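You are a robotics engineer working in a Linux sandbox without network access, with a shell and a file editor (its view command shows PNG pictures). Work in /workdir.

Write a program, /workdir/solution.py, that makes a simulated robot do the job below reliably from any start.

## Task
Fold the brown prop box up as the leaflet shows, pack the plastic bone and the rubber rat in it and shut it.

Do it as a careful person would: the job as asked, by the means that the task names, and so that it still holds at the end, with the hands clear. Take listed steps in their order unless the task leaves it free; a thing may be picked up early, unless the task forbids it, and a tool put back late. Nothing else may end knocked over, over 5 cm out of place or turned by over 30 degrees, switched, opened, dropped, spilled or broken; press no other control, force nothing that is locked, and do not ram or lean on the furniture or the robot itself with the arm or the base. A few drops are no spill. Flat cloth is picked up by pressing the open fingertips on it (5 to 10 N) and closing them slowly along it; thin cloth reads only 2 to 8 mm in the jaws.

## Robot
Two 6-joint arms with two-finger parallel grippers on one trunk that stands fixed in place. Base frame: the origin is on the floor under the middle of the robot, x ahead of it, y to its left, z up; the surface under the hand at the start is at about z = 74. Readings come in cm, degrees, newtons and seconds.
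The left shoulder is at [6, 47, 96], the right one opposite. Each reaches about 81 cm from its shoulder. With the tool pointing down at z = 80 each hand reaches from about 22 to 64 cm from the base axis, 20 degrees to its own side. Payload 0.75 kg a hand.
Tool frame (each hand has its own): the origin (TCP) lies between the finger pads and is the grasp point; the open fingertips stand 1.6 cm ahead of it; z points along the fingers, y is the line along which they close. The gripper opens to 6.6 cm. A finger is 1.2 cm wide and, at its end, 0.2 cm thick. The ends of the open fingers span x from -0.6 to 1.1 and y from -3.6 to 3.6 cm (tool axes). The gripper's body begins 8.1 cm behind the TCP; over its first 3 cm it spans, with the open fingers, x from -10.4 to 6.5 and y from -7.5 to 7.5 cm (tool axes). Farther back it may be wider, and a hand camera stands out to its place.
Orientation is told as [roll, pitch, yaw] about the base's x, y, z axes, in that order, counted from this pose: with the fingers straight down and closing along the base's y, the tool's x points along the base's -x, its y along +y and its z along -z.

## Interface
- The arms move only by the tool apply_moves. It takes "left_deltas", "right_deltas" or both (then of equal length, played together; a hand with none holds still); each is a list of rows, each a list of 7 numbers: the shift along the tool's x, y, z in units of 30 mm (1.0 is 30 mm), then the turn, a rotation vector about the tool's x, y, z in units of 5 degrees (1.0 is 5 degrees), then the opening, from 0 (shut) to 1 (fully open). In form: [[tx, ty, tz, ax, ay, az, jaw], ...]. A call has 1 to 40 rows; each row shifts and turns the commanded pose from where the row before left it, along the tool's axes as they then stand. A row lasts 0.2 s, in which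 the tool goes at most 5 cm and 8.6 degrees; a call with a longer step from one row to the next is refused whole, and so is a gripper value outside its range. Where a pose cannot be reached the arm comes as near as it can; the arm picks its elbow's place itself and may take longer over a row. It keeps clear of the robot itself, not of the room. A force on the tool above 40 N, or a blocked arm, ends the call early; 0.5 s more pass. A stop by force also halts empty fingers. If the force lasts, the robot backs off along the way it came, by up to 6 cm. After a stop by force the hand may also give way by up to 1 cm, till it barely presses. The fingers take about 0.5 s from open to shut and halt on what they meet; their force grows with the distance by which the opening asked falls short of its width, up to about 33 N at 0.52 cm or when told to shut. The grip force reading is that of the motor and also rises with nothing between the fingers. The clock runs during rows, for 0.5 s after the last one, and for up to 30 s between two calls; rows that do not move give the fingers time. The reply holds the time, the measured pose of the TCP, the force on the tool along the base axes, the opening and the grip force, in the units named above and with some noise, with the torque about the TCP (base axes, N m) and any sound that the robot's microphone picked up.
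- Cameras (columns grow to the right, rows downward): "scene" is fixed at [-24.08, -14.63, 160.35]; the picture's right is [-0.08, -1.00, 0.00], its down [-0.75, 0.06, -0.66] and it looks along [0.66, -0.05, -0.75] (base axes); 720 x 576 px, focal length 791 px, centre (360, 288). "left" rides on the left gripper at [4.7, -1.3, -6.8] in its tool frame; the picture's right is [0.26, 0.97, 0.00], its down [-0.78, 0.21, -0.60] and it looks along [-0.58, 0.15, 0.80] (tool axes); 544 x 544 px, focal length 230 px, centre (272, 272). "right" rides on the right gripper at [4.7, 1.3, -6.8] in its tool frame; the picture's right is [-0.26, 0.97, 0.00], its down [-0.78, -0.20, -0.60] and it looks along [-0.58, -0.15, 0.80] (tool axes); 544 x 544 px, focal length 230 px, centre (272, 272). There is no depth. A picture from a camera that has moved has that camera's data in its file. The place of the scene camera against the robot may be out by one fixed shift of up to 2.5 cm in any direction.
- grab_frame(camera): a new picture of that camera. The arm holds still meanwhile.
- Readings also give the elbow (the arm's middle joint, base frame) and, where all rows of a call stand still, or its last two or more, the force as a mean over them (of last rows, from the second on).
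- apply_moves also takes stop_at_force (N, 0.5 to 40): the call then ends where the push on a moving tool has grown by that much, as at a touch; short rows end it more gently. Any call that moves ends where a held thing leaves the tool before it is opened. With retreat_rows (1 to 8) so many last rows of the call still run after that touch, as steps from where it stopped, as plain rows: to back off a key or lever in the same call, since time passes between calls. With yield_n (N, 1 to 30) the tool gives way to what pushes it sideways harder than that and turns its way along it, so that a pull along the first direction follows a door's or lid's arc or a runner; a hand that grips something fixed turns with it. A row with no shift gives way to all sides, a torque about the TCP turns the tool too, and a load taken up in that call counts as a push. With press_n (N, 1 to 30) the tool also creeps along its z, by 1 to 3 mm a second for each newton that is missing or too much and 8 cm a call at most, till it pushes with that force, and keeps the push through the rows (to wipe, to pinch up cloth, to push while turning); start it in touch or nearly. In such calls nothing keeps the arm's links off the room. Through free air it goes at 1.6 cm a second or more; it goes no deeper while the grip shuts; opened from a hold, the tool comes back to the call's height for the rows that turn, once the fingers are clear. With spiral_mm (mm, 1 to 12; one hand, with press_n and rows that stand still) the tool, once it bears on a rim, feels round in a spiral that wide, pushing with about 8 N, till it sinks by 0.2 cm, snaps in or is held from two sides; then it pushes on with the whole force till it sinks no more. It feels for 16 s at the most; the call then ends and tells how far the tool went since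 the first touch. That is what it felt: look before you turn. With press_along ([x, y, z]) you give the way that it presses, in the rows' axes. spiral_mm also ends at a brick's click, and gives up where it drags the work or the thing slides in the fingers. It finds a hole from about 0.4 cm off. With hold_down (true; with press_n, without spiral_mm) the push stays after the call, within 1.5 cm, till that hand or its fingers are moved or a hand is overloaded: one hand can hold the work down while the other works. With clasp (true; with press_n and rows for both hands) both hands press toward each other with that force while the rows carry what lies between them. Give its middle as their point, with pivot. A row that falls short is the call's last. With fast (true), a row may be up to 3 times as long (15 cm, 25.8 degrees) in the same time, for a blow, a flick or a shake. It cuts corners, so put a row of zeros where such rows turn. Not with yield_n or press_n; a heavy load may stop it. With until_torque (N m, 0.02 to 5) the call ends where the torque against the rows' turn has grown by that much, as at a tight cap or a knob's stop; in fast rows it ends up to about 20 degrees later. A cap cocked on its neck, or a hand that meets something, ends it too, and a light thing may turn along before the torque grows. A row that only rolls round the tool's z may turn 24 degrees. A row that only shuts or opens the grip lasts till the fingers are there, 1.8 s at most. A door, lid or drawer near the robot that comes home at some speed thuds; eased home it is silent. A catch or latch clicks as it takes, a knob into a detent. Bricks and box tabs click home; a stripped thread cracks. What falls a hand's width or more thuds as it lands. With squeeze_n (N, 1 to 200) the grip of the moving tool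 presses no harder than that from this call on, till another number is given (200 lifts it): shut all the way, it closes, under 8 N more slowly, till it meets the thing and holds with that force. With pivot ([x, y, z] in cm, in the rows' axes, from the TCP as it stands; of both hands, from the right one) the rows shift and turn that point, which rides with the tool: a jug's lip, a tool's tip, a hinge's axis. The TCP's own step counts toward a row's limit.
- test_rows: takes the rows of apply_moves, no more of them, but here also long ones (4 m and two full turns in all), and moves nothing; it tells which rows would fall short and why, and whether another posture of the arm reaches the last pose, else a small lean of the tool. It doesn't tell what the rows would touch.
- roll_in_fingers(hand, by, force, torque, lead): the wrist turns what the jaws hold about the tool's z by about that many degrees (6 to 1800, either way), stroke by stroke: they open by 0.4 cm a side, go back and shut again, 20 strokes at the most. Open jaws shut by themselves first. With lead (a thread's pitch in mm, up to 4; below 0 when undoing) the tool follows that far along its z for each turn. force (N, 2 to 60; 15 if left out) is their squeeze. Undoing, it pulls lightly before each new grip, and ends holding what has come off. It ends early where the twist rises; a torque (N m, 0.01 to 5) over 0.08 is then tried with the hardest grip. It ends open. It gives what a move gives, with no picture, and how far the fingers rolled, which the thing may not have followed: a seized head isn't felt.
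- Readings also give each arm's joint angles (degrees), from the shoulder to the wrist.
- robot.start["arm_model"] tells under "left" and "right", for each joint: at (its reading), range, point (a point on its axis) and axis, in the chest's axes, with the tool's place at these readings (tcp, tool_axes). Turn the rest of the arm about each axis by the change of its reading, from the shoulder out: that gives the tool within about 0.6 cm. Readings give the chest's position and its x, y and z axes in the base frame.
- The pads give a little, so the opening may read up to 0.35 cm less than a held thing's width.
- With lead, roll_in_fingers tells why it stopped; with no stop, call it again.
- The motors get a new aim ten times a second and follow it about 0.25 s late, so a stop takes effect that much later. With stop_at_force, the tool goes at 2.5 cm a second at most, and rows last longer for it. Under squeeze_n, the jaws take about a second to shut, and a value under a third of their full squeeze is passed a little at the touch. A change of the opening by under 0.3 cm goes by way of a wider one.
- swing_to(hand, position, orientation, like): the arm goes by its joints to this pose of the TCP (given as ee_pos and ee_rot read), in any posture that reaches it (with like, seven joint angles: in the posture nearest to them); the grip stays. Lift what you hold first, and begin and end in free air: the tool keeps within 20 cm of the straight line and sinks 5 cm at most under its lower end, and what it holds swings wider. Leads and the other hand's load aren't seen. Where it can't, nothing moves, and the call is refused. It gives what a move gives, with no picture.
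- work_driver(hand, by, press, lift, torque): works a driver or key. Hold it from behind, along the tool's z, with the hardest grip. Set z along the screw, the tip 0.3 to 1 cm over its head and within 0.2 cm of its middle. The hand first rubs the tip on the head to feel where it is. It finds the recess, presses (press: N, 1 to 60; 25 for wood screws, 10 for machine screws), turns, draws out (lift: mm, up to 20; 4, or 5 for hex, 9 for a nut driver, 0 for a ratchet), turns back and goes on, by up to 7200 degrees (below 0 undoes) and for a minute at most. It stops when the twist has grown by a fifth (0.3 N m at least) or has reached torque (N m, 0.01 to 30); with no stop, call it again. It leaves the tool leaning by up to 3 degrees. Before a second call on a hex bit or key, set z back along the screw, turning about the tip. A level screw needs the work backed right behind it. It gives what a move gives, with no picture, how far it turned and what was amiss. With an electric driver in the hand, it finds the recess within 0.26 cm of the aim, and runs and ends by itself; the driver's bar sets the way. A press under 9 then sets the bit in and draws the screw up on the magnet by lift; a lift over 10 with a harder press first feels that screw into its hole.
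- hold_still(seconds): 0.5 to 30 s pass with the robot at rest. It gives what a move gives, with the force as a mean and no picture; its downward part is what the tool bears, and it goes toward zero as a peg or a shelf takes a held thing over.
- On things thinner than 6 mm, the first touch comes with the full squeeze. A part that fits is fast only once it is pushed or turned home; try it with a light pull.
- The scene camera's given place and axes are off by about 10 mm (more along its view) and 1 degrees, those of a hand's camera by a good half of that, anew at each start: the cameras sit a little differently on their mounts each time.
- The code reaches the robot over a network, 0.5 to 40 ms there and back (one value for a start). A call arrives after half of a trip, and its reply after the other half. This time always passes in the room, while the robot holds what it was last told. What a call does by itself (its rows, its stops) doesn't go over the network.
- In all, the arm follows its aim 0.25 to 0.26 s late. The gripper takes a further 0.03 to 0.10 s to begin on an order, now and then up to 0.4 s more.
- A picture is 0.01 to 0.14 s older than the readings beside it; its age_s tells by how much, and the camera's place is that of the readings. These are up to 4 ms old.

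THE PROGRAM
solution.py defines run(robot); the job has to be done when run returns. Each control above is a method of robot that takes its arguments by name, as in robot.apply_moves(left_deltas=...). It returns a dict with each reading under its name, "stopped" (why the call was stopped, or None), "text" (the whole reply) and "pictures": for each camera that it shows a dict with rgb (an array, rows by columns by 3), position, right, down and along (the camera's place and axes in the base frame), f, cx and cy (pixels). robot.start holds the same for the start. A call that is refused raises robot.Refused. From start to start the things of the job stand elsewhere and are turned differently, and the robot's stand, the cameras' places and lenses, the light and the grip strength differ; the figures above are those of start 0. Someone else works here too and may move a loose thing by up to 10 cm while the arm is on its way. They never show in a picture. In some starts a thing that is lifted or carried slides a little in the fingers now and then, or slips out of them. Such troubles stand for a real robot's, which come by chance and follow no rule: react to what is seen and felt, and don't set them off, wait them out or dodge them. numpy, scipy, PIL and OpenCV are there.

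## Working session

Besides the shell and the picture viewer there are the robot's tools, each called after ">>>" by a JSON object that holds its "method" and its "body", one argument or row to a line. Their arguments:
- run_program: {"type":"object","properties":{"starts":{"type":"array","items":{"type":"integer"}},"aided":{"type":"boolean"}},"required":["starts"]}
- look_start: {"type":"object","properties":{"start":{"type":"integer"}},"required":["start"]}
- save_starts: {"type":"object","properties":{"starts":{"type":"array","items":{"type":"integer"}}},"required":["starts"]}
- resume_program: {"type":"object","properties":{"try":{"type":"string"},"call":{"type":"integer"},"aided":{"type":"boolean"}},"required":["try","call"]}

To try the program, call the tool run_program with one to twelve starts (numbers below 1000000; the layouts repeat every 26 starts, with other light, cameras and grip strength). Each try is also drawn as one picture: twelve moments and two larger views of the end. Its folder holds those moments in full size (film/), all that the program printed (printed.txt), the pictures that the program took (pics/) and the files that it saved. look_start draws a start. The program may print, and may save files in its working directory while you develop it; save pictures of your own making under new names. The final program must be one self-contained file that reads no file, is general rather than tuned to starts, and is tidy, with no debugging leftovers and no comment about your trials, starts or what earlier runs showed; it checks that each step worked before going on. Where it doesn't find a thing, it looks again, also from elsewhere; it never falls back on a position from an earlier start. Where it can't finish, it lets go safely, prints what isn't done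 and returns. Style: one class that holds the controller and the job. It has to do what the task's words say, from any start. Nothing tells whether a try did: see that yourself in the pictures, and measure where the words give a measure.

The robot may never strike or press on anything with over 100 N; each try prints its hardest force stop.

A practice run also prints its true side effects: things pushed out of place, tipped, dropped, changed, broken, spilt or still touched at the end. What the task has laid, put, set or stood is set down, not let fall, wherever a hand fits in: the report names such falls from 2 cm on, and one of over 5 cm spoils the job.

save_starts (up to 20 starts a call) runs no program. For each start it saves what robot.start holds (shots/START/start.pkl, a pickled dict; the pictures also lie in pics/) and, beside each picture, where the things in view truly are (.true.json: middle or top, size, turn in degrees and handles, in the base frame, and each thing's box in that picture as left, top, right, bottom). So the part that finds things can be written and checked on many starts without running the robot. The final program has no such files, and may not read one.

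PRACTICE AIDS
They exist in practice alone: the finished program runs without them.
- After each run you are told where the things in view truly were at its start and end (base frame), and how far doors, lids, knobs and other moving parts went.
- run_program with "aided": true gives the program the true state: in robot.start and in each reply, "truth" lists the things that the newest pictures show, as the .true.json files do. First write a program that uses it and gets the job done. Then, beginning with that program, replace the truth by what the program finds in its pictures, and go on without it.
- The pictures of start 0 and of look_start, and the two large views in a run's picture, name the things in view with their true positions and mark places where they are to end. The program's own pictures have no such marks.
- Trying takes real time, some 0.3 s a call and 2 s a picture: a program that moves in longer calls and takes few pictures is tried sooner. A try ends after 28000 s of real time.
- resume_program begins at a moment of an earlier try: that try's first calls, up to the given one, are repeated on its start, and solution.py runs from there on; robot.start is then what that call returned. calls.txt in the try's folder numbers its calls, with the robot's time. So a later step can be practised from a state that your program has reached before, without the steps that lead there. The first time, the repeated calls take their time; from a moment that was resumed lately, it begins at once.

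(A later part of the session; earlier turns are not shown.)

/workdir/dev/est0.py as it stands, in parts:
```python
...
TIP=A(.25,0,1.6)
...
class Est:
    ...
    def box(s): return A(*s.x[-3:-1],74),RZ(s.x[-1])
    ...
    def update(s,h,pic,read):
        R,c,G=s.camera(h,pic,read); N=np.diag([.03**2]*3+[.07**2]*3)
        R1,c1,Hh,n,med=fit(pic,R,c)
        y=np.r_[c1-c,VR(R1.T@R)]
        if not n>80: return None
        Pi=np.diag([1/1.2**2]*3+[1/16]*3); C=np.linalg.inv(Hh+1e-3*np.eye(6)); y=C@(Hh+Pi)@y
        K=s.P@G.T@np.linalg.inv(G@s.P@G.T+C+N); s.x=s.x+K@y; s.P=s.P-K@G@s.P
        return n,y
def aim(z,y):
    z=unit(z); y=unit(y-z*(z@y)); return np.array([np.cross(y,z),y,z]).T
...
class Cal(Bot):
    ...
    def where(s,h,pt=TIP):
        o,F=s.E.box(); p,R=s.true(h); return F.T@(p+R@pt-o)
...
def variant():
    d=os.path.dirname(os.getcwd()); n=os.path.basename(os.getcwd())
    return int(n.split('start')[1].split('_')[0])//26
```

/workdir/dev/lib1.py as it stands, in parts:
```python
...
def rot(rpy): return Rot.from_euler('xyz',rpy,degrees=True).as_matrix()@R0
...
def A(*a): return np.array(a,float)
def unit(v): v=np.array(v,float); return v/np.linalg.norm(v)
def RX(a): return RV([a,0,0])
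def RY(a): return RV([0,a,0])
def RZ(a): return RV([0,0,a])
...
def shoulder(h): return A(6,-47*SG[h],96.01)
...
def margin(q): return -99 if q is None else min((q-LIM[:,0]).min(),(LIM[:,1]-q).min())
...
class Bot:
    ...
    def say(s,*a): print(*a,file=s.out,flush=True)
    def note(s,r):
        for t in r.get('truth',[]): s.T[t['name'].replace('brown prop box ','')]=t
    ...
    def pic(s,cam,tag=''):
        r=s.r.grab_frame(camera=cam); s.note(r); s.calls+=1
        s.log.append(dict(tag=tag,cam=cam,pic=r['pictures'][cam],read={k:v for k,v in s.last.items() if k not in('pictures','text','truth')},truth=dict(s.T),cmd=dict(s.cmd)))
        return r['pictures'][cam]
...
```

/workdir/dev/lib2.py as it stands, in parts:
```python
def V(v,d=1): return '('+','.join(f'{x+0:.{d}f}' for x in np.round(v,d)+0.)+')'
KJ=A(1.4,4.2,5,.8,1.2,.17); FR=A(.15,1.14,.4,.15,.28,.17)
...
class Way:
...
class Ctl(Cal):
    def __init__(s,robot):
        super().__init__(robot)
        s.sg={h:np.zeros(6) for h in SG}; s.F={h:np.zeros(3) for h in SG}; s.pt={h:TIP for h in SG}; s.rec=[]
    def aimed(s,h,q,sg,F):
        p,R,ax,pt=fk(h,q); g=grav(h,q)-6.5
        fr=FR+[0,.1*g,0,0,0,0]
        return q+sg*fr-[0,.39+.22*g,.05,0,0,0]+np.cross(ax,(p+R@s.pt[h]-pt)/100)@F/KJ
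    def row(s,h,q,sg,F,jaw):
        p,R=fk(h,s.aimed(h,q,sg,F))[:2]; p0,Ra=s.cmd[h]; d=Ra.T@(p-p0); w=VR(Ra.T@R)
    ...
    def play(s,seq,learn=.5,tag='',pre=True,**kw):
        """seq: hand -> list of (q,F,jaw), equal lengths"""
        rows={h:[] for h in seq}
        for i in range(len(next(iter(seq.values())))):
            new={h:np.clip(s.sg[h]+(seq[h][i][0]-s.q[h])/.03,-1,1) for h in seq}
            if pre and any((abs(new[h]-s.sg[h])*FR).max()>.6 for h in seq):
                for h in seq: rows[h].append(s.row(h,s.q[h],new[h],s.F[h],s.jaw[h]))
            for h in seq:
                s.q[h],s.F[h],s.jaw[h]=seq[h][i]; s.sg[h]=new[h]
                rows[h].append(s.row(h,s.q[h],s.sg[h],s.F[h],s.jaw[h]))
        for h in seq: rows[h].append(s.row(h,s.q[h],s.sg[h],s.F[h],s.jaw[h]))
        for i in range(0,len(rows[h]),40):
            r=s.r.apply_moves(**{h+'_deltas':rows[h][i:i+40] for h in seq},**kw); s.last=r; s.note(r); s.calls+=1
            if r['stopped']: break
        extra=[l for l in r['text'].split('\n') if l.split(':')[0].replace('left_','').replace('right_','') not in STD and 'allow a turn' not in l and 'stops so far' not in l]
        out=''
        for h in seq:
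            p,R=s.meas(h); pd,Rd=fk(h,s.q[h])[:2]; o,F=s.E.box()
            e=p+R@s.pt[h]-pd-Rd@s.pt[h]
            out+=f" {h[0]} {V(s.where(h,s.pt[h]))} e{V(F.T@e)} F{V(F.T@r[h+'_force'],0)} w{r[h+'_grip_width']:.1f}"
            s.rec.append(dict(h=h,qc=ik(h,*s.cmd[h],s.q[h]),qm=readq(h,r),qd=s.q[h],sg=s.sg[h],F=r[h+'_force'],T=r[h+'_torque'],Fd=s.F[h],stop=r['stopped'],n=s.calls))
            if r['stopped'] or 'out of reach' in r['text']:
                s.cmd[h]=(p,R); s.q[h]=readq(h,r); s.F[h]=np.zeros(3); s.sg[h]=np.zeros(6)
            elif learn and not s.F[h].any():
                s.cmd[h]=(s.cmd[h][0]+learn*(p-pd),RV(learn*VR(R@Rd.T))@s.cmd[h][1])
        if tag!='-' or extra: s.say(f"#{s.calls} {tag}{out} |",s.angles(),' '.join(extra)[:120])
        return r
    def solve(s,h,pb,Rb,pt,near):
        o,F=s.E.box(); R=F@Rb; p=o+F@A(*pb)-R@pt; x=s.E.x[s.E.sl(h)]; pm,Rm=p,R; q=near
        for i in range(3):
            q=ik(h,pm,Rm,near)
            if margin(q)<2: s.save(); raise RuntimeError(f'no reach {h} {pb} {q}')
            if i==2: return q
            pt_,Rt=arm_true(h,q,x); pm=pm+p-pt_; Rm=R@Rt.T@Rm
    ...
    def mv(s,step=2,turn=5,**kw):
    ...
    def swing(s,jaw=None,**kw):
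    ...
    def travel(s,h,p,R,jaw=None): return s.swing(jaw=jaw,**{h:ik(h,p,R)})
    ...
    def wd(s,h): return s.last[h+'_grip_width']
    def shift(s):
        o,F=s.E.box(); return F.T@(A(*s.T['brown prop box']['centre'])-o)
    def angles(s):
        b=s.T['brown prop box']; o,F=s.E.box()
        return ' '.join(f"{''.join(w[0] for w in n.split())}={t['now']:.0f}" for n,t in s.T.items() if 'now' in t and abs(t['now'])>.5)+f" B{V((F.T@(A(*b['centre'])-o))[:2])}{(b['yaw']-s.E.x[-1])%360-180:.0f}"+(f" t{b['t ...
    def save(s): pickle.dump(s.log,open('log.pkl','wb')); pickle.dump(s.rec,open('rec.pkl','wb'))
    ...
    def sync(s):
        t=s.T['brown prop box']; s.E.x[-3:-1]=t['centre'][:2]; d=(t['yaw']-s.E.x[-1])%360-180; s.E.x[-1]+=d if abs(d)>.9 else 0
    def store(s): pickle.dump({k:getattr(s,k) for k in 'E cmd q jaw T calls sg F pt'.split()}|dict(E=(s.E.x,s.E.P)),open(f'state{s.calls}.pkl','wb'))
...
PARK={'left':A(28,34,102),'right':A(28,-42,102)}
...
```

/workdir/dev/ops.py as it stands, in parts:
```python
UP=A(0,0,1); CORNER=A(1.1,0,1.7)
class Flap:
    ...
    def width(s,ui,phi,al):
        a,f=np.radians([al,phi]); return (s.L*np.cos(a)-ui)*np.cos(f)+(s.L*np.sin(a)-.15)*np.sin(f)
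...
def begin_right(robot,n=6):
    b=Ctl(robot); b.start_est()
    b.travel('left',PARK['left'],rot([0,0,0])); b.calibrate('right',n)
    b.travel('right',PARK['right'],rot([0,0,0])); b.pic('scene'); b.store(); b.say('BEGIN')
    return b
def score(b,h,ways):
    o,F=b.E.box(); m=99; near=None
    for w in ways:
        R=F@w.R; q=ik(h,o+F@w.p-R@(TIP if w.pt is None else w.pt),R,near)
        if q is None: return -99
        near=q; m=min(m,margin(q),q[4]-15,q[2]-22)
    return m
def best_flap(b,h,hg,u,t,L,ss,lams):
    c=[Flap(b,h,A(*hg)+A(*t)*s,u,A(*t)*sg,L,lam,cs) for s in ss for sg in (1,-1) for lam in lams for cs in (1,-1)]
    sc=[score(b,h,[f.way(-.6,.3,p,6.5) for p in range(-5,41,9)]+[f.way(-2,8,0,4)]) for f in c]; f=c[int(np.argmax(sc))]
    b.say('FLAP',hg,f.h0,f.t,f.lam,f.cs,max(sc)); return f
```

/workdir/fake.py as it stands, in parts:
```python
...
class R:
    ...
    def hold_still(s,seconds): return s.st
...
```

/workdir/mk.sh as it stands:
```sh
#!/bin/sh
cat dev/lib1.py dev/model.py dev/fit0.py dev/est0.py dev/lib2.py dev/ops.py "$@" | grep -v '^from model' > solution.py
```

View /workdir/v/a.png

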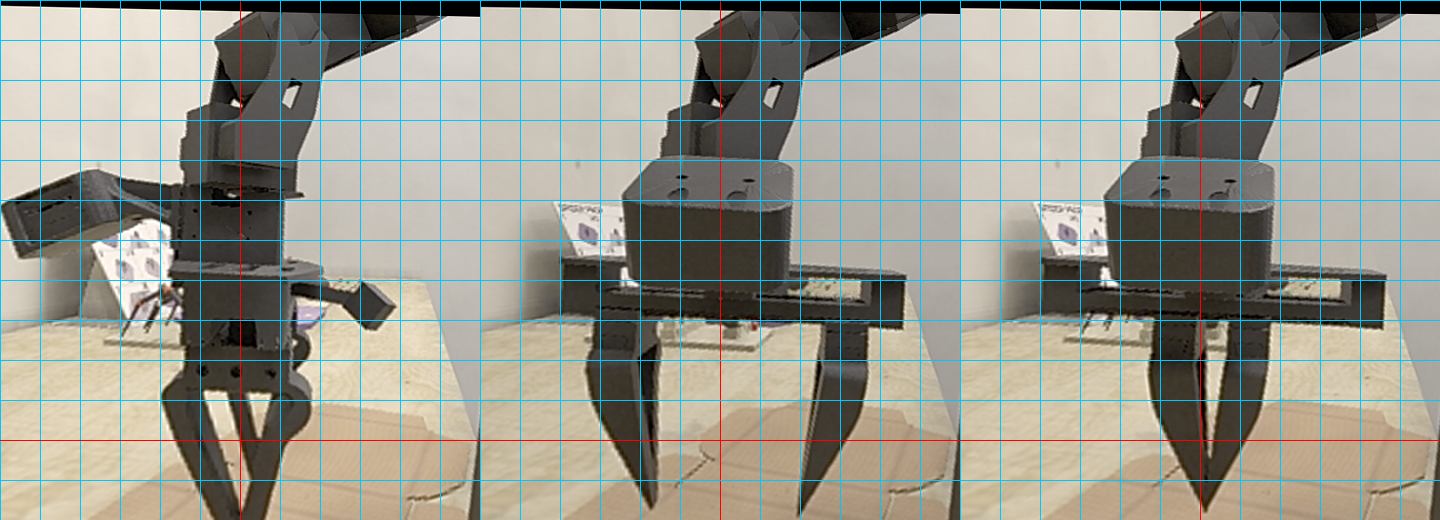

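```bash
cd /workdir; cat > t14.py <<'EOF'
import numpy as np
from scipy.optimize import least_squares
from scipy.spatial.transform import Rotation as Rot
np.set_printoptions(precision=2,suppress=True,linewidth=170)
TOP=4.95
def fingers(P,az,roll,lean,w):
    R=Rot.from_euler('ZYX',[az,-roll,lean],degrees=True).as_matrix(); c,l,up=R.T   # c closing, l left, up
    base=np.r_[P,.3]+up*0; base=base+[0,0,.6*abs(l[2])]
    out=[]
    for sg,t in((-1,base),(1,base+c*w)):
        pts=[]
        for sl in(-1,1):
            for y0,ys in((0,.07),(.25,.42)):
                p=t+l*sl*.6+c*sg*y0; d=up+l*sl*.39+c*sg*ys; pts+=[p,p+d*(TOP-p[2])/d[2]]
        out.append(np.array(pts))
    return out
def pol(p): r=np.hypot(p[:,0],p[:,1]); return (np.degrees(np.arctan2(-p[:,0],p[:,1]))+120)%360-120,r
def meas(P,x):
    a,b=fingers(P,*x); tb,rb=pol(b); tb=tb+np.degrees(.15/rb); k=tb.argmax(); ang=tb[k]
    ta,ra=pol(a); ce=(np.sin(np.radians(np.clip(ta-ang,-90,90)))*ra).min()-.15; cw=-a[:,0].max()-.15
    return ang,rb[k],ce,cw,b[:,2].min(),rb.min(),b[k,2]
As=[-35,-15,15,45,75,105,125,140]; RM=[1.2,1.6,2.1,2.6,3,3.3,3.3,3.3]
def res(v):
    P=v[:2]; X=v[2:].reshape(-1,4); r=[]
    for a,x,rm in zip(As,X,RM):
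        ang,lev,ce,cw,zb,rmin,zc=meas(P,x)
        r+=[(ang-a)/2,max(0,rm-lev)*6,max(0,lev-4.6)*6,max(0,(.3 if a>120 else .6)-ce)*10,max(0,(.3 if a>100 else .7)-cw)*10,max(0,.8-zb)*10,max(0,.9-rmin)*10,max(0,x[3]-6.5)*30,max(0,1-x[3])*5,x[1]/40,x[2]/40]
    D=np.diff(X,axis=0)/[30,10,10,3]; return np.r_[r,D.ravel()*.5,np.diff(D,axis=0).ravel()*1]
best=None
for s in range(12):
    g=np.random.default_rng(s); X=np.c_[np.linspace(40,125,8),np.full(8,g.uniform(5,25)),np.linspace(0,-25,8),np.linspace(6.5,2.5,8)]+g.normal(size=(8,4))*[3,3,3,.2]
    o=least_squares(res,np.r_[-2.5+g.normal()*.4,-4+g.normal()*.4,X.ravel()],max_nfev=150,diff_step=1e-3)
    if best is None or o.cost<best.cost: best=o
print(best.cost,best.x[:2])
for a,x in zip(As,best.x[2:].reshape(-1,4)): print(a,x,np.array(meas(best.x[:2],x)))
EOF
time python3 t14.py
```

```text
4.3782693234440355 [-2.21 -4.33]
-35 [41.81 11.3   0.    6.5 ] [-35.     1.42   4.53   1.36   1.57   1.42   4.95]
-15 [45.3   9.64 -1.69  6.5 ] [-14.93   1.57   4.56   1.23   1.39   1.57   4.95]
15 [52.92  8.17 -4.39  6.5 ] [15.11  2.08  4.64  1.05  1.22  1.67  4.95]
45 [67.97  6.73 -6.82  6.5 ] [45.35  3.43  4.7   0.74  1.06  1.62  4.95]
75 [ 82.6    9.76 -11.89   5.78] [74.65  4.7   4.55  0.88  1.28  0.88  4.95]
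105 [106.66   8.76 -26.33   4.15] [104.88   3.14   3.44   1.15   0.93   2.88   4.95]
125 [111.01   9.7  -27.35   3.  ] [125.     3.54   1.87   1.01   0.81   3.09   4.95]
140 [123.13  13.32 -27.56   2.07] [139.84   4.23   0.65   0.3    0.78   3.69   4.95]
real	0m11.221s
user	0m11.205s
sys	0m0.053s
```

```bash
cd /workdir; python3 - <<'EOF'
s=open('dev/lib2.py').read()
s=s.replace("""        return q+sg*fr-[0,.39+.22*g,.05,0,0,0]+np.cross(ax,(p+R@s.pt[h]-pt)/100)@F/KJ
""","""        if F.any():
            F0=np.linalg.solve(np.hstack([np.cross(ax,(p-pt)/100),ax]),sg*fr*KJ)[:3]
            k=next((k for k in np.arange(1,.3,-.04) if np.linalg.norm(F0+k*F)<s.cap),.3); F=F*k; s.low=min(s.low,k)
        return q+sg*fr-[0,.39+.22*g,.05,0,0,0]+np.cross(ax,(p+R@s.pt[h]-pt)/100)@F/KJ
""").replace("s.rec=[]","s.rec=[]; s.cap=39; s.low=1")
s=s.replace("""        if tag!='-' or extra: s.say(f"#{s.calls} {tag}{out} |",s.angles(),' '.join(extra)[:120])""",
"""        extra=' '.join(extra).replace('stopped: ','').replace('the force on the tool passed its limit','F').replace(' hand','').replace('out of reach, approached as far as the arm can','OUT').split('(the readings')[0].split('; the commanded')[0]
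        if tag!='-': s.say(f"#{s.calls} {tag}{out} |",s.angles(),extra[:90])
        elif extra: s.say(f"  !{s.calls}{out}",extra[:90])""")
s=s.replace("""    def angles(s):
        b=s.T['brown prop box']; o,F=s.E.box()
        return ' '.join(f"{''.join(w[0] for w in n.split())}={t['now']:.0f}" for n,t in s.T.items() if 'now' in t and abs(t['now'])>.5)+""",
"""    def angles(s,all=False):
        b=s.T['brown prop box']; o,F=s.E.box(); old=s.__dict__.setdefault('shown',{}); ch={n:t['now'] for n,t in s.T.items() if 'now' in t and abs(t['now']-(0 if all else old.get(n,0)))>2.5}; old.update(ch)
        return ' '.join(f"{''.join(w[0] for w in n.split())}={a:.0f}" for n,a in ch.items())+""")
open('dev/lib2.py','w').write(s)
s=open('dev/ops.py').read()
s=s.replace("""        near=q; m=min(m,margin(q),q[4]-15,q[2]-22)
""","""        near=q; m=min(m,margin(q),q[4]-15,q[2]-22); B=o+F@w.p+(BODY-(TIP if w.pt is None else w.pt))@R.T
        m=min(m,6*np.maximum(B[:,0]-19,B[:,2]-86).min(),6*(B[:,2]-75).min())
""").replace("UP=A(0,0,1);","BODY=np.array([(-10.4,2.5,-10.2),(-10.4,-2.5,-10.2),(6.5,2,-7),(6.5,-2,-7),(2,7.5,-8.1),(-2,7.5,-8.1),(2,-7.5,-8.1),(-2,-7.5,-8.1)])\nUP=A(0,0,1);")
s=s.replace("b.say('FLAP',hg,f.h0,f.t,f.lam,f.cs,max(sc))","b.say('FLAP',hg,f.h0,f.t,f.lam,f.cs,round(max(sc)))")
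open('dev/ops.py','w').write(s)
EOF
cat > dev/ops3.py <<'EOF'
def cs_(a): a=np.radians(a); return A(np.cos(a),np.sin(a))
def M(b,h,w,**k): return b.mv(**{h:w},**{'tag':'-',**k})
def st(b,h): k,b.low=b.low,1; return f"F{V(b.E.box()[1].T@b.last[h+'_force'],0)}g{b.last[h+'_grip_force']:.0f}"+(f'k{k:.1f}' if k<1 else '')
def rest(b,t): b.last=b.r.hold_still(seconds=t); b.note(b.last); b.calls+=1
def gap(f,ui,phi,al,L=None):
    """opening at which the outer finger touches the panel"""
    c=cs_(phi); up=cs_(phi+90); P=np.linspace(0,L or f.L,50)[:,None]*cs_(al)+.15*cs_(al-90)-[ui,.1]
    ok=P@up>min(0,(P@up).max()-.01); return (P[ok]@(c-.06*up)).max()
def over(f,ui,z=9,W=6.59):
    f.b.sync(); f.b.swing(**{f.h:f.way(ui,z,0,W)},tag='-'); f.b.pic(f.h); f.b.sync()
def seat(f,ui,al,W,F):
    M(f.b,f.h,[f.way(ui,f.L*cs_(al)[1]+1.5,1,W),f.way(ui,1.2,1,W)]); M(f.b,f.h,[f.way(ui,.2,1,W,F=3,n=3),f.way(ui,.2,0 if al>12 else -2.3,W,F=F,n=4)])
def lift(f,name,ui=-.8,sq=10,F=20,top=42,turn=3.5,goal=27,to=130,hold=0,tries=5):
    """friction strokes, then the jaws close on the panel"""
    b,h=f.b,f.h; out=f'lift {name}'
    for k in range(tries):
        b.sync(); al=b.ang(name); p0=0 if al>12 else -2.3; w0=f.width(ui,p0,al); W=min(6.59,w0+.9); c=w0-1.6
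        seat(f,ui,al,W,F)
        M(b,h,[f.way(ui,.2,p0,w0,w0,F,n=3),f.way(ui,.2,p0,w0,c,F,n=1),f.way(ui,.2,p0,w0,c,F,n=5)],squeeze_n=sq,step=9); w1=b.wd(h)
        M(b,h,[f.way(ui,.2,p0+3,w0,c,F,n=3),f.way(ui,.2,top,w0-.3,c,F*.8)],turn=turn); a=b.ang(name); w=b.wd(h)
        out+=f' [{al:.0f} w{w1-w0:.1f},{w-w0:.1f} {a:.0f} d{b.shift()@f.u:.1f}{st(b,h)}]'
        if al>goal and a>top+22: break
        M(b,h,[f.way(ui,.2,top,w,F=F*.8,n=1),f.way(ui,.2,top,W,F=F*.8,n=4),f.way(ui,.2,top/2,W,F=F/2),f.way(ui,1.2,top/2,W,n=3),f.way(ui,4,0,W)],learn=0)
    else: b.say(out); return False
    As=np.linspace(a,to,10); P=lambda a,phi=top,k=1,F=F*.8:f.way(ui,.2,phi,max(.3,gap(f,ui,phi,a)),max(0,gap(f,ui,phi,a)-.3*k),F)
    M(b,h,[P(x) for x in As],squeeze_n=30,learn=0); out+=f' shut {b.ang(name):.0f} d{b.shift()@f.u:.1f}{st(b,h)}'
    if hold: rest(b,hold)
    r=.6*(b.ang(name)-14); W=gap(f,ui,0,r)+1.2
    M(b,h,[P(x,np.interp(x,[r,95,to],[0,5,top]),0) for x in np.linspace(to,r,12)]+[f.way(ui,.2,0,W,F=F/2,n=3)],learn=0); M(b,h,[f.way(ui,1,0,W,n=3),f.way(ui,7,0,W)])
    b.say(f'#{b.calls}',out,'->',b.angles()); return True
def fold(f,name,ui,table,F=18,sq=30,hold=0,marks=2):
    """table: (panel angle, roll, force)"""
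    b,h=f.b,f.h; b.sync(); a0=b.ang(name); W=min(6.59,gap(f,ui,0,a0)+1)
    seat(f,ui,a0,W,F)
    T=np.array([(a0,0,F)]+[t for t in table if t[0]>a0+4]); out=f'fold {name} {ui:.1f} {a0}:'
    def P(a,k=1):
        phi=np.interp(a,T[:,0],T[:,1]); w=min(6.59,gap(f,ui,phi,a)); return f.way(ui,.2,phi,w,max(0,w-.2*k),np.interp(a,T[:,0],T[:,2])*(1 if k else .8))
    As=np.linspace(a0,T[-1,0],int((T[-1,0]-a0)/5)+2)
    for part in np.array_split(As,marks):
        r=M(b,h,[P(a) for a in part],squeeze_n=sq,learn=0); out+=f" {part[-1]:.0f}:{b.ang(name):.0f}{st(b,h)}d{b.shift()@f.u:.1f}z{b.where(h,f.way(0,0,0,0).pt)[2]-P(part[-1]).p[2]:.1f}"
        if r['stopped']: break
    if hold: rest(b,hold)
    M(b,h,[P(a,0) for a in As[::-2] if .6*(b.ang(name)-14)-3<a<=part[-1]]+[f.way(ui,.2,0,W,F=F/2,n=3)],learn=0); M(b,h,[f.way(ui,1,0,W,n=3),f.way(ui,7,0,W)])
    b.say(f'#{b.calls}',out,'->',b.angles())
SWEEP=np.array([(-50,34,10,0,6.55),(-15,45,9.5,-1.5,6.5),(15,53,8,-4,6.5),(45,67,7,-8,6.45),(75,85,8,-15,5.5),(105,104,9,-25,4.2),(125,112,10,-27,3),(140,123,12,-27,2.05),(150,128,13,-27,1.5)])
def ear_ways(sx,sy,flip):
    S=A(sx,sy,1); p=S*[8.15-2.2,8.33-4.33,0]
    def way(a,z=.2,F=0,n=None):
        az,roll,ln,w=[np.interp(a,SWEEP[:,0],SWEEP[:,i]) for i in range(1,5)]
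        c,l,up=(RZ(az)@RY(-roll)@RX(ln)).T*S
        return Way(p+UP*(z+.6*abs(l[2]))+c*w/2,aim(-up,c*flip),F=(0,0,-F),jaw=w/6.59,pt=A(.25,0,1.65),n=n)
    return way
def sweep(b,h,sx,sy,name,F=14,end=140,hold=0):
    b.sync(); As=np.r_[-50,np.arange(-15,end,7.5),end]
    sc,w=max([(score(b,h,[w(-50,8)]+[w(a) for a in As[::3]]),w) for fl in(1,-1) for w in [ear_ways(sx,sy,fl)]],key=lambda x:x[0])
    b.swing(**{h:w(-50,9)},tag='-'); b.pic(h); b.sync(); out=f'sweep {name} {sc:.0f}'
    M(b,h,[w(-50,6),w(-50,1.2)]); M(b,h,[w(-50,F=3,n=3),w(-50,F=F,n=3)])
    for part in np.array_split(As,3):
        M(b,h,[w(a,F=F) for a in part],squeeze_n=25,learn=0); out+=f" {part[-1]:.0f}:{b.ang(name):.0f}{st(b,h)}{b.angles().split(' B')[1]}"
    if hold: rest(b,hold)
    M(b,h,[w(a,F=F*.7) for a in As[::-2] if a>60],learn=0); M(b,h,[w(60,1,n=4),w(60,8)])
    b.say(f'#{b.calls}',out,'->',b.ang(name),b.angles())
def shove(b,h,p,d,F=7):
    """drag the blank by a fingertip at p (box frame) by d (base frame)"""
    b.sync(); o,Fb=b.E.box(); p=A(*p,0); d=Fb.T@A(*d,0); c=[]
    for az in range(0,360,30):
        for tilt in(8,20,32):
            v=Fb.T@unit([*(o+Fb@p-shoulder(h))[:2],0]); R=aim(v*np.sin(np.radians(tilt))-UP*np.cos(np.radians(tilt)),A(*cs_(az),0))
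            W=lambda q,z,F=0,n=None,R=R:Way(q+UP*z,R,F=(0,0,-F),jaw=0,pt=A(.25+.8*np.sign(R[2,0]*-1)*(abs(R[2,0])>.05),0,1.68),n=n)
            c.append((min(15,score(b,h,[W(p,8),W(p,0),W(p+d,0),W(p+d,8)]))-tilt*.1-abs(R[2,0])*5,W))
    sc,W=max(c,key=lambda x:x[0]); b.swing(**{h:W(p,8)},tag='-'); M(b,h,W(p,1.2)); M(b,h,[W(p,.2,3,3),W(p,.2,F,2),W(p+d,.2,F)],step=1.2); M(b,h,[W(p+d,1,n=3),W(p+d,8)])
    b.say(f'#{b.calls} shove {V(p)} {V(d)} {sc:.0f}',b.angles()); b.sync()
def place(b,x,y,p=(0,0)): shove(b,'right',p,A(x,y)-b.T['brown prop box']['centre'][:2])
EOF
cat > dev/e15.py <<'EOF'
def wall(b,sx,nm,v):
    h='right'; lam=10; nm+=' side'; F=[20,16,23,13][v]
    f=best_flap(b,h,(sx*8.15,0),(sx,0),(0,1),4.9,(0,),(lam,)); over(f,-1)
    if not lift(f,nm,sq=[10,9,11,8][v],F=F,hold=5,ui=[-.8,-1.2,-1.2,-.8][v]): return False
    T=[(85,5,14),(100,25,14),(120,36,16),(140,36,18),(153,32,20)]
    for k in range(2):
        if b.ang(nm)<86: fold(f,nm,max(-4.8,4.9*cs_(b.ang(nm))[0]-5.9),T,F=14,hold=8,marks=3)
    return b.ang(nm)>80
def run(robot):
    b=begin_right(robot); v=variant()%4
    try:
        place(b,43,-18)
        ok=[wall(b,1,'left',v),wall(b,-1,'right',v)]; b.pic('scene'); b.store()
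        for sx,nm,o in ((1,'left',ok[0]),(-1,'right',ok[1])):
            if o:
                for sy,n in((-1,'back'),(1,'front')): sweep(b,'right',sx,sy,f'{nm} {n} ear',hold=4,F=[14,10,14,7][v])
    except RuntimeError as e: b.say(e)
    b.travel('right',PARK['right'],rot([0,0,0])); b.pic('scene'); b.store(); b.save()
EOF
./mk.sh dev/ops3.py dev/e15.py; python3 fake.py 15 12 "Ctl.ang=lambda s,n:85" | cut -c1-200
```

```text
#29 lift left side [85 w-1.2,-1.2 85 d0.0F(-1,0,0)g0k0.7] shut 85 d0.0F(-1,0,0)g0 ->  B(0.0,0.0)0
#37 fold left side -4.8 85: 104:85F(-1,0,0)g0k0.7d0.0z-0.6 129:85F(-1,0,0)g0d0.0z-2.7 153:85F(-1,0,0)g0d0.0z-1.0 ->  B(0.0,0.0)0
#45 fold left side -4.8 85: 104:85F(-1,0,0)g0d0.0z-0.6 129:85F(-1,0,0)g0d0.0z-2.8 153:85F(-1,0,0)g0d0.0z-1.0 ->  B(0.0,0.0)0
FLAP (-8.15, 0) [-8.15  0.    0.  ] [-0. -1.  0.] 10 -1 15
#55 lift right side [85 w-1.2,-1.2 85 d0.0F(-1,0,0)g0k0.9] shut 85 d0.0F(-1,0,0)g0k0.9 ->  B(0.0,0.0)0
#63 fold right side -4.8 85: 104:85F(-1,0,0)g0k0.9d0.0z-1.5 129:85F(-1,0,0)g0k0.8d0.0z-1.6 153:85F(-1,0,0)g0k0.8d0.0z-0.6 ->  B(0.0,0.0)0
#71 fold right side -4.8 85: 104:85F(-1,0,0)g0k0.9d0.0z-1.5 129:85F(-1,0,0)g0k0.8d0.0z-1.6 153:85F(-1,0,0)g0k0.8d0.0z-0.6 ->  B(0.0,0.0)0
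#82 sweep left back ear 21 30:85F(-1,0,0)g0k0.9(0.0,0.0)0 90:85F(-1,0,0)g0(0.0,0.0)0 140:85F(-1,0,0)g0(0.0,0.0)0 -> 85  B(0.0,0.0)0
#92 sweep left front ear -5 30:85F(-1,0,0)g0(0.0,0.0)0 90:85F(-1,0,0)g0(0.0,0.0)0 140:85F(-1,0,0)g0(0.0,0.0)0 -> 85  B(0.0,0.0)0
#102 sweep right back ear 27 30:85F(-1,0,0)g0(0.0,0.0)0 90:85F(-1,0,0)g0(0.0,0.0)0 140:85F(-1,0,0)g0(0.0,0.0)0 -> 85  B(0.0,0.0)0
#112 sweep right front ear 29 30:85F(-1,0,0)g0(0.0,0.0)0 90:85F(-1,0,0)g0(0.0,0.0)0 140:85F(-1,0,0)g0(0.0,0.0)0 -> 85  B(0.0,0.0)0
#113  r (-9.5,-23.4,26.0) e(-0.2,-0.3,-0.4) F(-1,0,0) w6.0 |  B(0.0,0.0)0 
```

```bash
cd /workdir; sed -i 's/place(b,43,-18)/place(b,42,-21)/' dev/e15.py; ./mk.sh dev/ops3.py dev/e15.py; python3 fake.py 15 3 "Ctl.ang=lambda s,n:85" | cut -c1-100
```

```text
#102 sweep right back ear 27 30:85F(-1,0,0)g0(0.0,0.0)0 90:85F(-1,0,0)g0(0.0,0.0)0 140:85F(-1,0,0)g0
#112 sweep right front ear 29 30:85F(-1,0,0)g0(0.0,0.0)0 90:85F(-1,0,0)g0(0.0,0.0)0 140:85F(-1,0,0)g
#113  r (-9.5,-23.4,26.0) e(-0.2,-0.3,-0.4) F(-1,0,0) w6.0 |  B(0.0,0.0)0 
```

>>> {"method": "run_program", "body": {
  "starts": [15,41,67,93],
  "aided": true
}}

```text
start 15: the program ran to its end; ended at 449 s after 149 calls; force stops 1, the hardest at 41 N; side effects: none; picture: runs/020_start15/film.png
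truly, at the start (base frame, cm): brown prop box middle [40.5, -20.6, 74.1], turned 171.0 degrees; plastic bone middle [35.2, 7.5, 75.2], turned -18.0 degrees; brown prop box inside top [40.4, -20.7, 74.3], turned 171.0 degrees; rubber rat middle [54.8, 8.9, 75.3], turned -136.0 degrees; brown prop box right side middle [30.0, -18.8, 74.1], turned to 0.0 degrees (shut 90.0, open 0.0); brown prop box right front ear middle [31.8, -7.7, 74.1], turned to -0.0 degrees (shut 90.0, open 0.0); brown prop box front wall middle [42.3, -9.6, 74.1], turned to -0.0 degrees (shut 90.0, open 0.0); brown prop box wall top middle [42.7, -6.8, 74.1], turned to -0.0 degrees (shut 90.0, open 0.0); brown prop box right back ear middle [28.2, -29.8, 74.1], turned to 0.0 degrees (shut 90.0, open 0.0); brown prop box inner wall middle [43.2, -4.1, 74.1], turned to 0.0 degrees (shut 90.0, open 0.0); brown prop box back wall middle [38.6, -31.5, 74.1], turned to -0.0 degrees (shut 90.0, open 0.0); brown prop box left side middle [50.9, -22.3, 74.1], turned to 0.0 degrees (shut 90.0, open 0.0); brown prop box left front ear middle [52.8, -11.2, 74.1], turned to -0.0 degrees (shut 90.0, open 0.0); brown prop box left back ear middle [49.1, -33.2, 74.1], turned to 0.0 degrees (shut 90.0, open 0.0); brown prop box right lid wing middle [27.4, -40.8, 74.1], turned to 0.0 degrees (shut 90.0, open 0.0); brown prop box lid middle [36.9, -42.0, 74.1], turned to 0.0 degrees (shut 90.0, open 0.0)
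truly, at the end (base frame, cm): brown prop box middle [39.6, -34.8, 74.2], turned -168.0 degrees; plastic bone middle [35.2, 7.5, 75.2], turned -18.0 degrees; brown prop box inside top [39.6, -35.0, 74.3], turned -168.0 degrees; rubber rat middle [54.8, 8.9, 75.3], turned -136.0 degrees; brown prop box right side middle [31.4, -36.6, 76.6], turned to 86.1 degrees (shut 90.0, open 0.0); brown prop box right back ear middle [33.8, -47.4, 76.6], turned to -0.1 degrees (shut 90.0, open 0.0); brown prop box right front ear middle [29.1, -25.6, 76.6], turned to 1.5 degrees (shut 90.0, open 0.0); brown prop box back wall middle [41.9, -45.7, 74.1], turned to -0.0 degrees (shut 90.0, open 0.0); brown prop box right lid wing middle [34.9, -58.4, 74.2], turned to 0.5 degrees (shut 90.0, open 0.0); brown prop box left side middle [47.8, -33.0, 76.6], turned to 84.5 degrees (shut 90.0, open 0.0); brown prop box left back ear middle [50.1, -43.9, 76.6], turned to 0.8 degrees (shut 90.0, open 0.0); brown prop box front wall middle [37.2, -23.9, 74.2], turned to 0.0 degrees (shut 90.0, open 0.0); brown prop box lid middle [44.2, -56.1, 74.1], turned to 0.0 degrees (shut 90.0, open 0.0); brown prop box wall top middle [36.6, -21.2, 74.2], turned to 1.0 degrees (shut 90.0, open 0.0); brown prop box left front ear middle [45.3, -22.1, 76.6], turned to 0.9 degrees (shut 90.0, open 0.0); brown prop box inner wall middle [36.0, -18.5, 74.3], turned to 1.3 degrees (shut 90.0, open 0.0)
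truly, parts that move: brown prop box right side turns from 90 (shut) to 0 (open) degrees: 0 at the start, 0 to 144.5 on the way, 86.1 at the end; brown prop box right front ear turns from 90 (shut) to 0 (open) degrees: -0 at the start, -18.9 to 9.4 on the way, 1.5 at the end; brown prop box front wall turns from 90 (shut) to 0 (open) degrees: -0 at the start, -4.1 to 1.2 on the way, 0 at the end; brown prop box wall top turns from 90 (shut) to 0 (open) degrees: -0 at the start, -0.1 to 1.3 on the way, 1 at the end; brown prop box right back ear turns from 90 (shut) to 0 (open) degrees: 0 at the start, -19.2 to 9.6 on the way, -0.1 at the end; brown prop box inner wall turns from 90 (shut) to 0 (open) degrees: 0 at the start, -0.1 to 2.1 on the way, 1.3 at the end; brown prop box back wall turns from 90 (shut) to 0 (open) degrees: -0 at the start, -5.4 to 1.1 on the way, -0 at the end; brown prop box left side turns from 90 (shut) to 0 (open) degrees: 0 at the start, 0 to 143.4 on the way, 84.5 at the end

start 41: the program ran to its end; ended at 211 s after 76 calls; force stops 0; side effects: none; picture: runs/020_start41/film.png
truly, at the start (base frame, cm): brown prop box middle [40.5, -20.6, 74.1], turned 171.0 degrees; plastic bone middle [35.2, 7.5, 75.2], turned -18.0 degrees; brown prop box inside top [40.4, -20.7, 74.3], turned 171.0 degrees; rubber rat middle [54.8, 8.9, 75.3], turned -136.0 degrees; brown prop box left back ear middle [49.1, -33.2, 74.1], turned to 0.0 degrees (shut 90.0, open 0.0); brown prop box back wall middle [38.6, -31.5, 74.1], turned to -0.0 degrees (shut 90.0, open 0.0); brown prop box left side middle [50.9, -22.3, 74.1], turned to 0.0 degrees (shut 90.0, open 0.0); brown prop box left lid wing middle [46.3, -43.9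, 74.1], turned to 0.0 degrees (shut 90.0, open 0.0); brown prop box lid middle [36.9, -42.0, 74.1], turned to 0.0 degrees (shut 90.0, open 0.0); brown prop box right back ear middle [28.2, -29.8, 74.1], turned to 0.0 degrees (shut 90.0, open 0.0); brown prop box right side middle [30.0, -18.8, 74.1], turned to 0.0 degrees (shut 90.0, open 0.0); brown prop box left front ear middle [52.8, -11.2, 74.1], turned to -0.0 degrees (shut 90.0, open 0.0); brown prop box right lid wing middle [27.4, -40.8, 74.1], turned to 0.0 degrees (shut 90.0, open 0.0); brown prop box front wall middle [42.3, -9.6, 74.1], turned to -0.0 degrees (shut 90.0, open 0.0); brown prop box lid flap middle [35.3, -52.0, 74.1], turned to 0.0 degrees (shut 90.0, open 0.0); brown prop box wall top middle [42.7, -6.8, 74.1], turned to -0.0 degrees (shut 90.0, open 0.0)
truly, at the end (base frame, cm): brown prop box middle [36.7, -18.3, 74.1], turned 169.0 degrees; brown prop box inside top [36.7, -18.5, 74.3], turned 169.0 degrees; rubber rat middle [54.8, 8.9, 75.3], turned -136.0 degrees; brown prop box lid middle [32.6, -39.6, 74.1], turned to -0.0 degrees (shut 90.0, open 0.0); brown prop box right lid wing middle [23.2, -38.2, 74.2], turned to 0.0 degrees (shut 90.0, open 0.0); brown prop box lid flap middle [30.8, -49.6, 74.1], turned to 0.0 degrees (shut 90.0, open 0.0); brown prop box right back ear middle [24.4, -27.2, 75.1], turned to 0.7 degrees (shut 90.0, open 0.0); brown prop box left lid wing middle [42.0, -41.8, 74.2], turned to 0.2 degrees (shut 90.0, open 0.0); brown prop box back wall middle [34.6, -29.2, 74.1], turned to 0.0 degrees (shut 90.0, open 0.0); brown prop box left back ear middle [45.1, -31.2, 74.2], turned to 0.0 degrees (shut 90.0, open 0.0); brown prop box right side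 middle [26.5, -16.4, 75.1], turned to 23.3 degrees (shut 90.0, open 0.0); brown prop box left side middle [47.1, -20.3, 74.2], turned to 0.3 degrees (shut 90.0, open 0.0)
truly, parts that move: brown prop box left back ear turns from 90 (shut) to 0 (open) degrees: 0 at the start, 0 to 0.1 on the way, 0 at the end; brown prop box back wall turns from 90 (shut) to 0 (open) degrees: -0 at the start, -0 to 0.1 on the way, 0 at the end; brown prop box left side turns from 90 (shut) to 0 (open) degrees: 0 at the start, 0 to 1 on the way, 0.3 at the end; brown prop box left lid wing turns from 90 (shut) to 0 (open) degrees: 0 at the start, 0 to 0.2 on the way, 0.2 at the end; brown prop box lid turns from 90 (shut) to 0 (open) degrees: 0 at the start, -0.1 to 0 on the way, -0 at the end; brown prop box right back ear turns from 90 (shut) to 0 (open) degrees: 0 at the start, 0 to 0.7 on the way, 0.7 at the end; brown prop box right side turns from 90 (shut) to 0 (open) degrees: 0 at the start, 0 to 53.5 on the way, 23.3 at the end; brown prop box left front ear turns from 90 (shut) to 0 (open) degrees: -0 at the start, -0 to 0.4 on the way, 0.3 at the end

start 67: the program ran to its end; ended at 197 s after 76 calls; force stops 1, the hardest at 40 N; side effects: none; picture: runs/020_start67/film.png
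truly, at the start (base frame, cm): brown prop box middle [40.5, -20.6, 74.1], turned 171.0 degrees; plastic bone middle [35.2, 7.5, 75.2], turned -18.0 degrees; brown prop box inside top [40.4, -20.7, 74.3], turned 171.0 degrees; rubber rat middle [54.8, 8.9, 75.3], turned -136.0 degrees; brown prop box right side middle [30.0, -18.8, 74.1], turned to 0.0 degrees (shut 90.0, open 0.0); brown prop box back wall middle [38.6, -31.5, 74.1], turned to -0.0 degrees (shut 90.0, open 0.0); brown prop box right back ear middle [28.2, -29.8, 74.1], turned to 0.0 degrees (shut 90.0, open 0.0); brown prop box front wall middle [42.3, -9.6, 74.1], turned to -0.0 degrees (shut 90.0, open 0.0); brown prop box right front ear middle [31.8, -7.7, 74.1], turned to -0.0 degrees (shut 90.0, open 0.0); brown prop box left side middle [50.9, -22.3, 74.1], turned to 0.0 degrees (shut 90.0, open 0.0); brown prop box wall top middle [42.7, -6.8, 74.1], turned to -0.0 degrees (shut 90.0, open 0.0); brown prop box left back ear middle [49.1, -33.2, 74.1], turned to 0.0 degrees (shut 90.0, open 0.0); brown prop box inner wall middle [43.2, -4.1, 74.1], turned to 0.0 degrees (shut 90.0, open 0.0); brown prop box left front ear middle [52.8, -11.2, 74.1], turned to -0.0 degrees (shut 90.0, open 0.0); brown prop box lid middle [36.9, -42.0, 74.1], turned to 0.0 degrees (shut 90.0, open 0.0); brown prop box right lid wing middle [27.4, -40.8, 74.1], turned to 0.0 degrees (shut 90.0, open 0.0)
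truly, at the end (base frame, cm): brown prop box middle [35.3, -18.4, 74.1], turned 164.0 degrees; plastic bone middle [35.2, 7.5, 75.2], turned -18.0 degrees; brown prop box inside top [35.3, -18.6, 74.3], turned 164.0 degrees; rubber rat middle [54.8, 8.9, 75.3], turned -136.0 degrees; brown prop box lid middle [29.2, -39.3, 74.2], turned to -0.0 degrees (shut 90.0, open 0.0); brown prop box lid flap middle [26.4, -49.0, 74.2], turned to 0.0 degrees (shut 90.0, open 0.0); brown prop box right lid wing middle [19.9, -36.9, 74.2], turned to 0.0 degrees (shut 90.0, open 0.0); brown prop box left lid wing middle [38.3, -42.3, 74.2], turned to 0.2 degrees (shut 90.0, open 0.0); brown prop box back wall middle [32.2, -29.1, 74.2], turned to 0.0 degrees (shut 90.0, open 0.0); brown prop box left back ear middle [42.2, -32.0, 75.2], turned to 0.2 degrees (shut 90.0, open 0.0); brown prop box right back ear middle [22.0, -26.1, 74.2], turned to 0.5 degrees (shut 90.0, open 0.0); brown prop box left side middle [45.3, -21.4, 75.2], turned to 24.0 degrees (shut 90.0, open 0.0); brown prop box right side middle [25.1, -15.5, 74.2], turned to 1.3 degrees (shut 90.0, open 0.0)
truly, parts that move: brown prop box right side turns from 90 (shut) to 0 (open) degrees: 0 at the start, 0 to 1.4 on the way, 1.3 at the end; brown prop box back wall turns from 90 (shut) to 0 (open) degrees: -0 at the start, -0 to 0.3 on the way, 0 at the end; brown prop box right back ear turns from 90 (shut) to 0 (open) degrees: 0 at the start, 0 to 0.5 on the way, 0.5 at the end; brown prop box front wall turns from 90 (shut) to 0 (open) degrees: -0 at the start, -0 to 0.5 on the way, 0.3 at the end; brown prop box right front ear turns from 90 (shut) to 0 (open) degrees: -0 at the start, -0 to 0.4 on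 the way, 0.4 at the end; brown prop box left side turns from 90 (shut) to 0 (open) degrees: 0 at the start, 0 to 61.3 on the way, 24 at the end; brown prop box wall top turns from 90 (shut) to 0 (open) degrees: -0 at the start, -0.1 to -0 on the way, -0.1 at the end; brown prop box left back ear turns from 90 (shut) to 0 (open) degrees: 0 at the start, 0 to 0.3 on the way, 0.2 at the end

start 93: the program ran to its end; ended at 175 s after 76 calls; force stops 2, the hardest at 40 N; side effects: none; picture: runs/020_start93/film.png
truly, at the start (base frame, cm): brown prop box middle [40.5, -20.6, 74.1], turned 171.0 degrees; plastic bone middle [35.2, 7.5, 75.2], turned -18.0 degrees; brown prop box inside top [40.4, -20.7, 74.3], turned 171.0 degrees; rubber rat middle [54.8, 8.9, 75.3], turned -136.0 degrees; brown prop box back wall middle [38.6, -31.5, 74.1], turned to -0.0 degrees (shut 90.0, open 0.0); brown prop box left side middle [50.9, -22.3, 74.1], turned to 0.0 degrees (shut 90.0, open 0.0); brown prop box right side middle [30.0, -18.8, 74.1], turned to 0.0 degrees (shut 90.0, open 0.0); brown prop box left back ear middle [49.1, -33.2, 74.1], turned to 0.0 degrees (shut 90.0, open 0.0); brown prop box front wall middle [42.3, -9.6, 74.1], turned to -0.0 degrees (shut 90.0, open 0.0); brown prop box right back ear middle [28.2, -29.8, 74.1], turned to 0.0 degrees (shut 90.0, open 0.0); brown prop box inner wall middle [43.2, -4.1, 74.1], turned to 0.0 degrees (shut 90.0, open 0.0); brown prop box wall top middle [42.7, -6.8, 74.1], turned to -0.0 degrees (shut 90.0, open 0.0); brown prop box right front ear middle [31.8, -7.7, 74.1], turned to -0.0 degrees (shut 90.0, open 0.0); brown prop box left front ear middle [52.8, -11.2, 74.1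], turned to -0.0 degrees (shut 90.0, open 0.0); brown prop box lid middle [36.9, -42.0, 74.1], turned to 0.0 degrees (shut 90.0, open 0.0); brown prop box left lid wing middle [46.3, -43.9, 74.1], turned to 0.0 degrees (shut 90.0, open 0.0)
truly, at the end (base frame, cm): brown prop box middle [33.9, -18.9, 74.1], turned 171.0 degrees; plastic bone middle [35.2, 7.5, 75.2], turned -18.0 degrees; brown prop box inside top [33.9, -19.0, 74.3], turned 171.0 degrees; rubber rat middle [54.8, 8.9, 75.3], turned -136.0 degrees; brown prop box lid middle [30.6, -40.3, 74.2], turned to -0.0 degrees (shut 90.0, open 0.0); brown prop box right lid wing middle [21.0, -39.2, 74.2], turned to 0.0 degrees (shut 90.0, open 0.0); brown prop box lid flap middle [29.0, -50.3, 74.1], turned to 0.0 degrees (shut 90.0, open 0.0); brown prop box left lid wing middle [40.0, -42.1, 74.2], turned to 0.1 degrees (shut 90.0, open 0.0); brown prop box back wall middle [32.2, -29.9, 74.2], turned to 0.0 degrees (shut 90.0, open 0.0); brown prop box right back ear middle [21.8, -28.2, 74.2], turned to 0.7 degrees (shut 90.0, open 0.0); brown prop box left back ear middle [42.7, -31.4, 74.2], turned to 0.4 degrees (shut 90.0, open 0.0); brown prop box right side middle [23.4, -17.2, 74.2], turned to 0.3 degrees (shut 90.0, open 0.0); brown prop box inner wall middle [36.5, -2.4, 74.2], turned to -0.0 degrees (shut 90.0, open 0.0); brown prop box left side middle [44.4, -20.5, 74.2], turned to 0.1 degrees (shut 90.0, open 0.0); brown prop box wall top middle [36.1, -5.1, 74.2], turned to -0.0 degrees (shut 90.0, open 0.0); brown prop box right front ear middle [25.2, -6.1, 74.2], turned to 0.2 degrees (shut 90.0, open 0.0)
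truly, parts that move: brown prop box back wall turns from 90 (shut) to 0 (open) degrees: -0 at the start, -0 to -0 on the way, 0 at the end; brown prop box left side turns from 90 (shut) to 0 (open) degrees: 0 at the start, 0 to 1.1 on the way, 0.1 at the end; brown prop box right side turns from 90 (shut) to 0 (open) degrees: 0 at the start, 0 to 0.3 on the way, 0.3 at the end; brown prop box left back ear turns from 90 (shut) to 0 (open) degrees: 0 at the start, 0 to 0.4 on the way, 0.4 at the end; brown prop box front wall turns from 90 (shut) to 0 (open) degrees: -0 at the start, -0 to 0.2 on the way, 0.2 at the end; brown prop box right back ear turns from 90 (shut) to 0 (open) degrees: 0 at the start, 0 to 0.7 on the way, 0.7 at the end; brown prop box inner wall turns from 90 (shut) to 0 (open) degrees: 0 at the start, 0 to 0 on the way, -0 at the end; brown prop box wall top turns from 90 (shut) to 0 (open) degrees: -0 at the start, -0 to -0 on the way, -0 at the end
```

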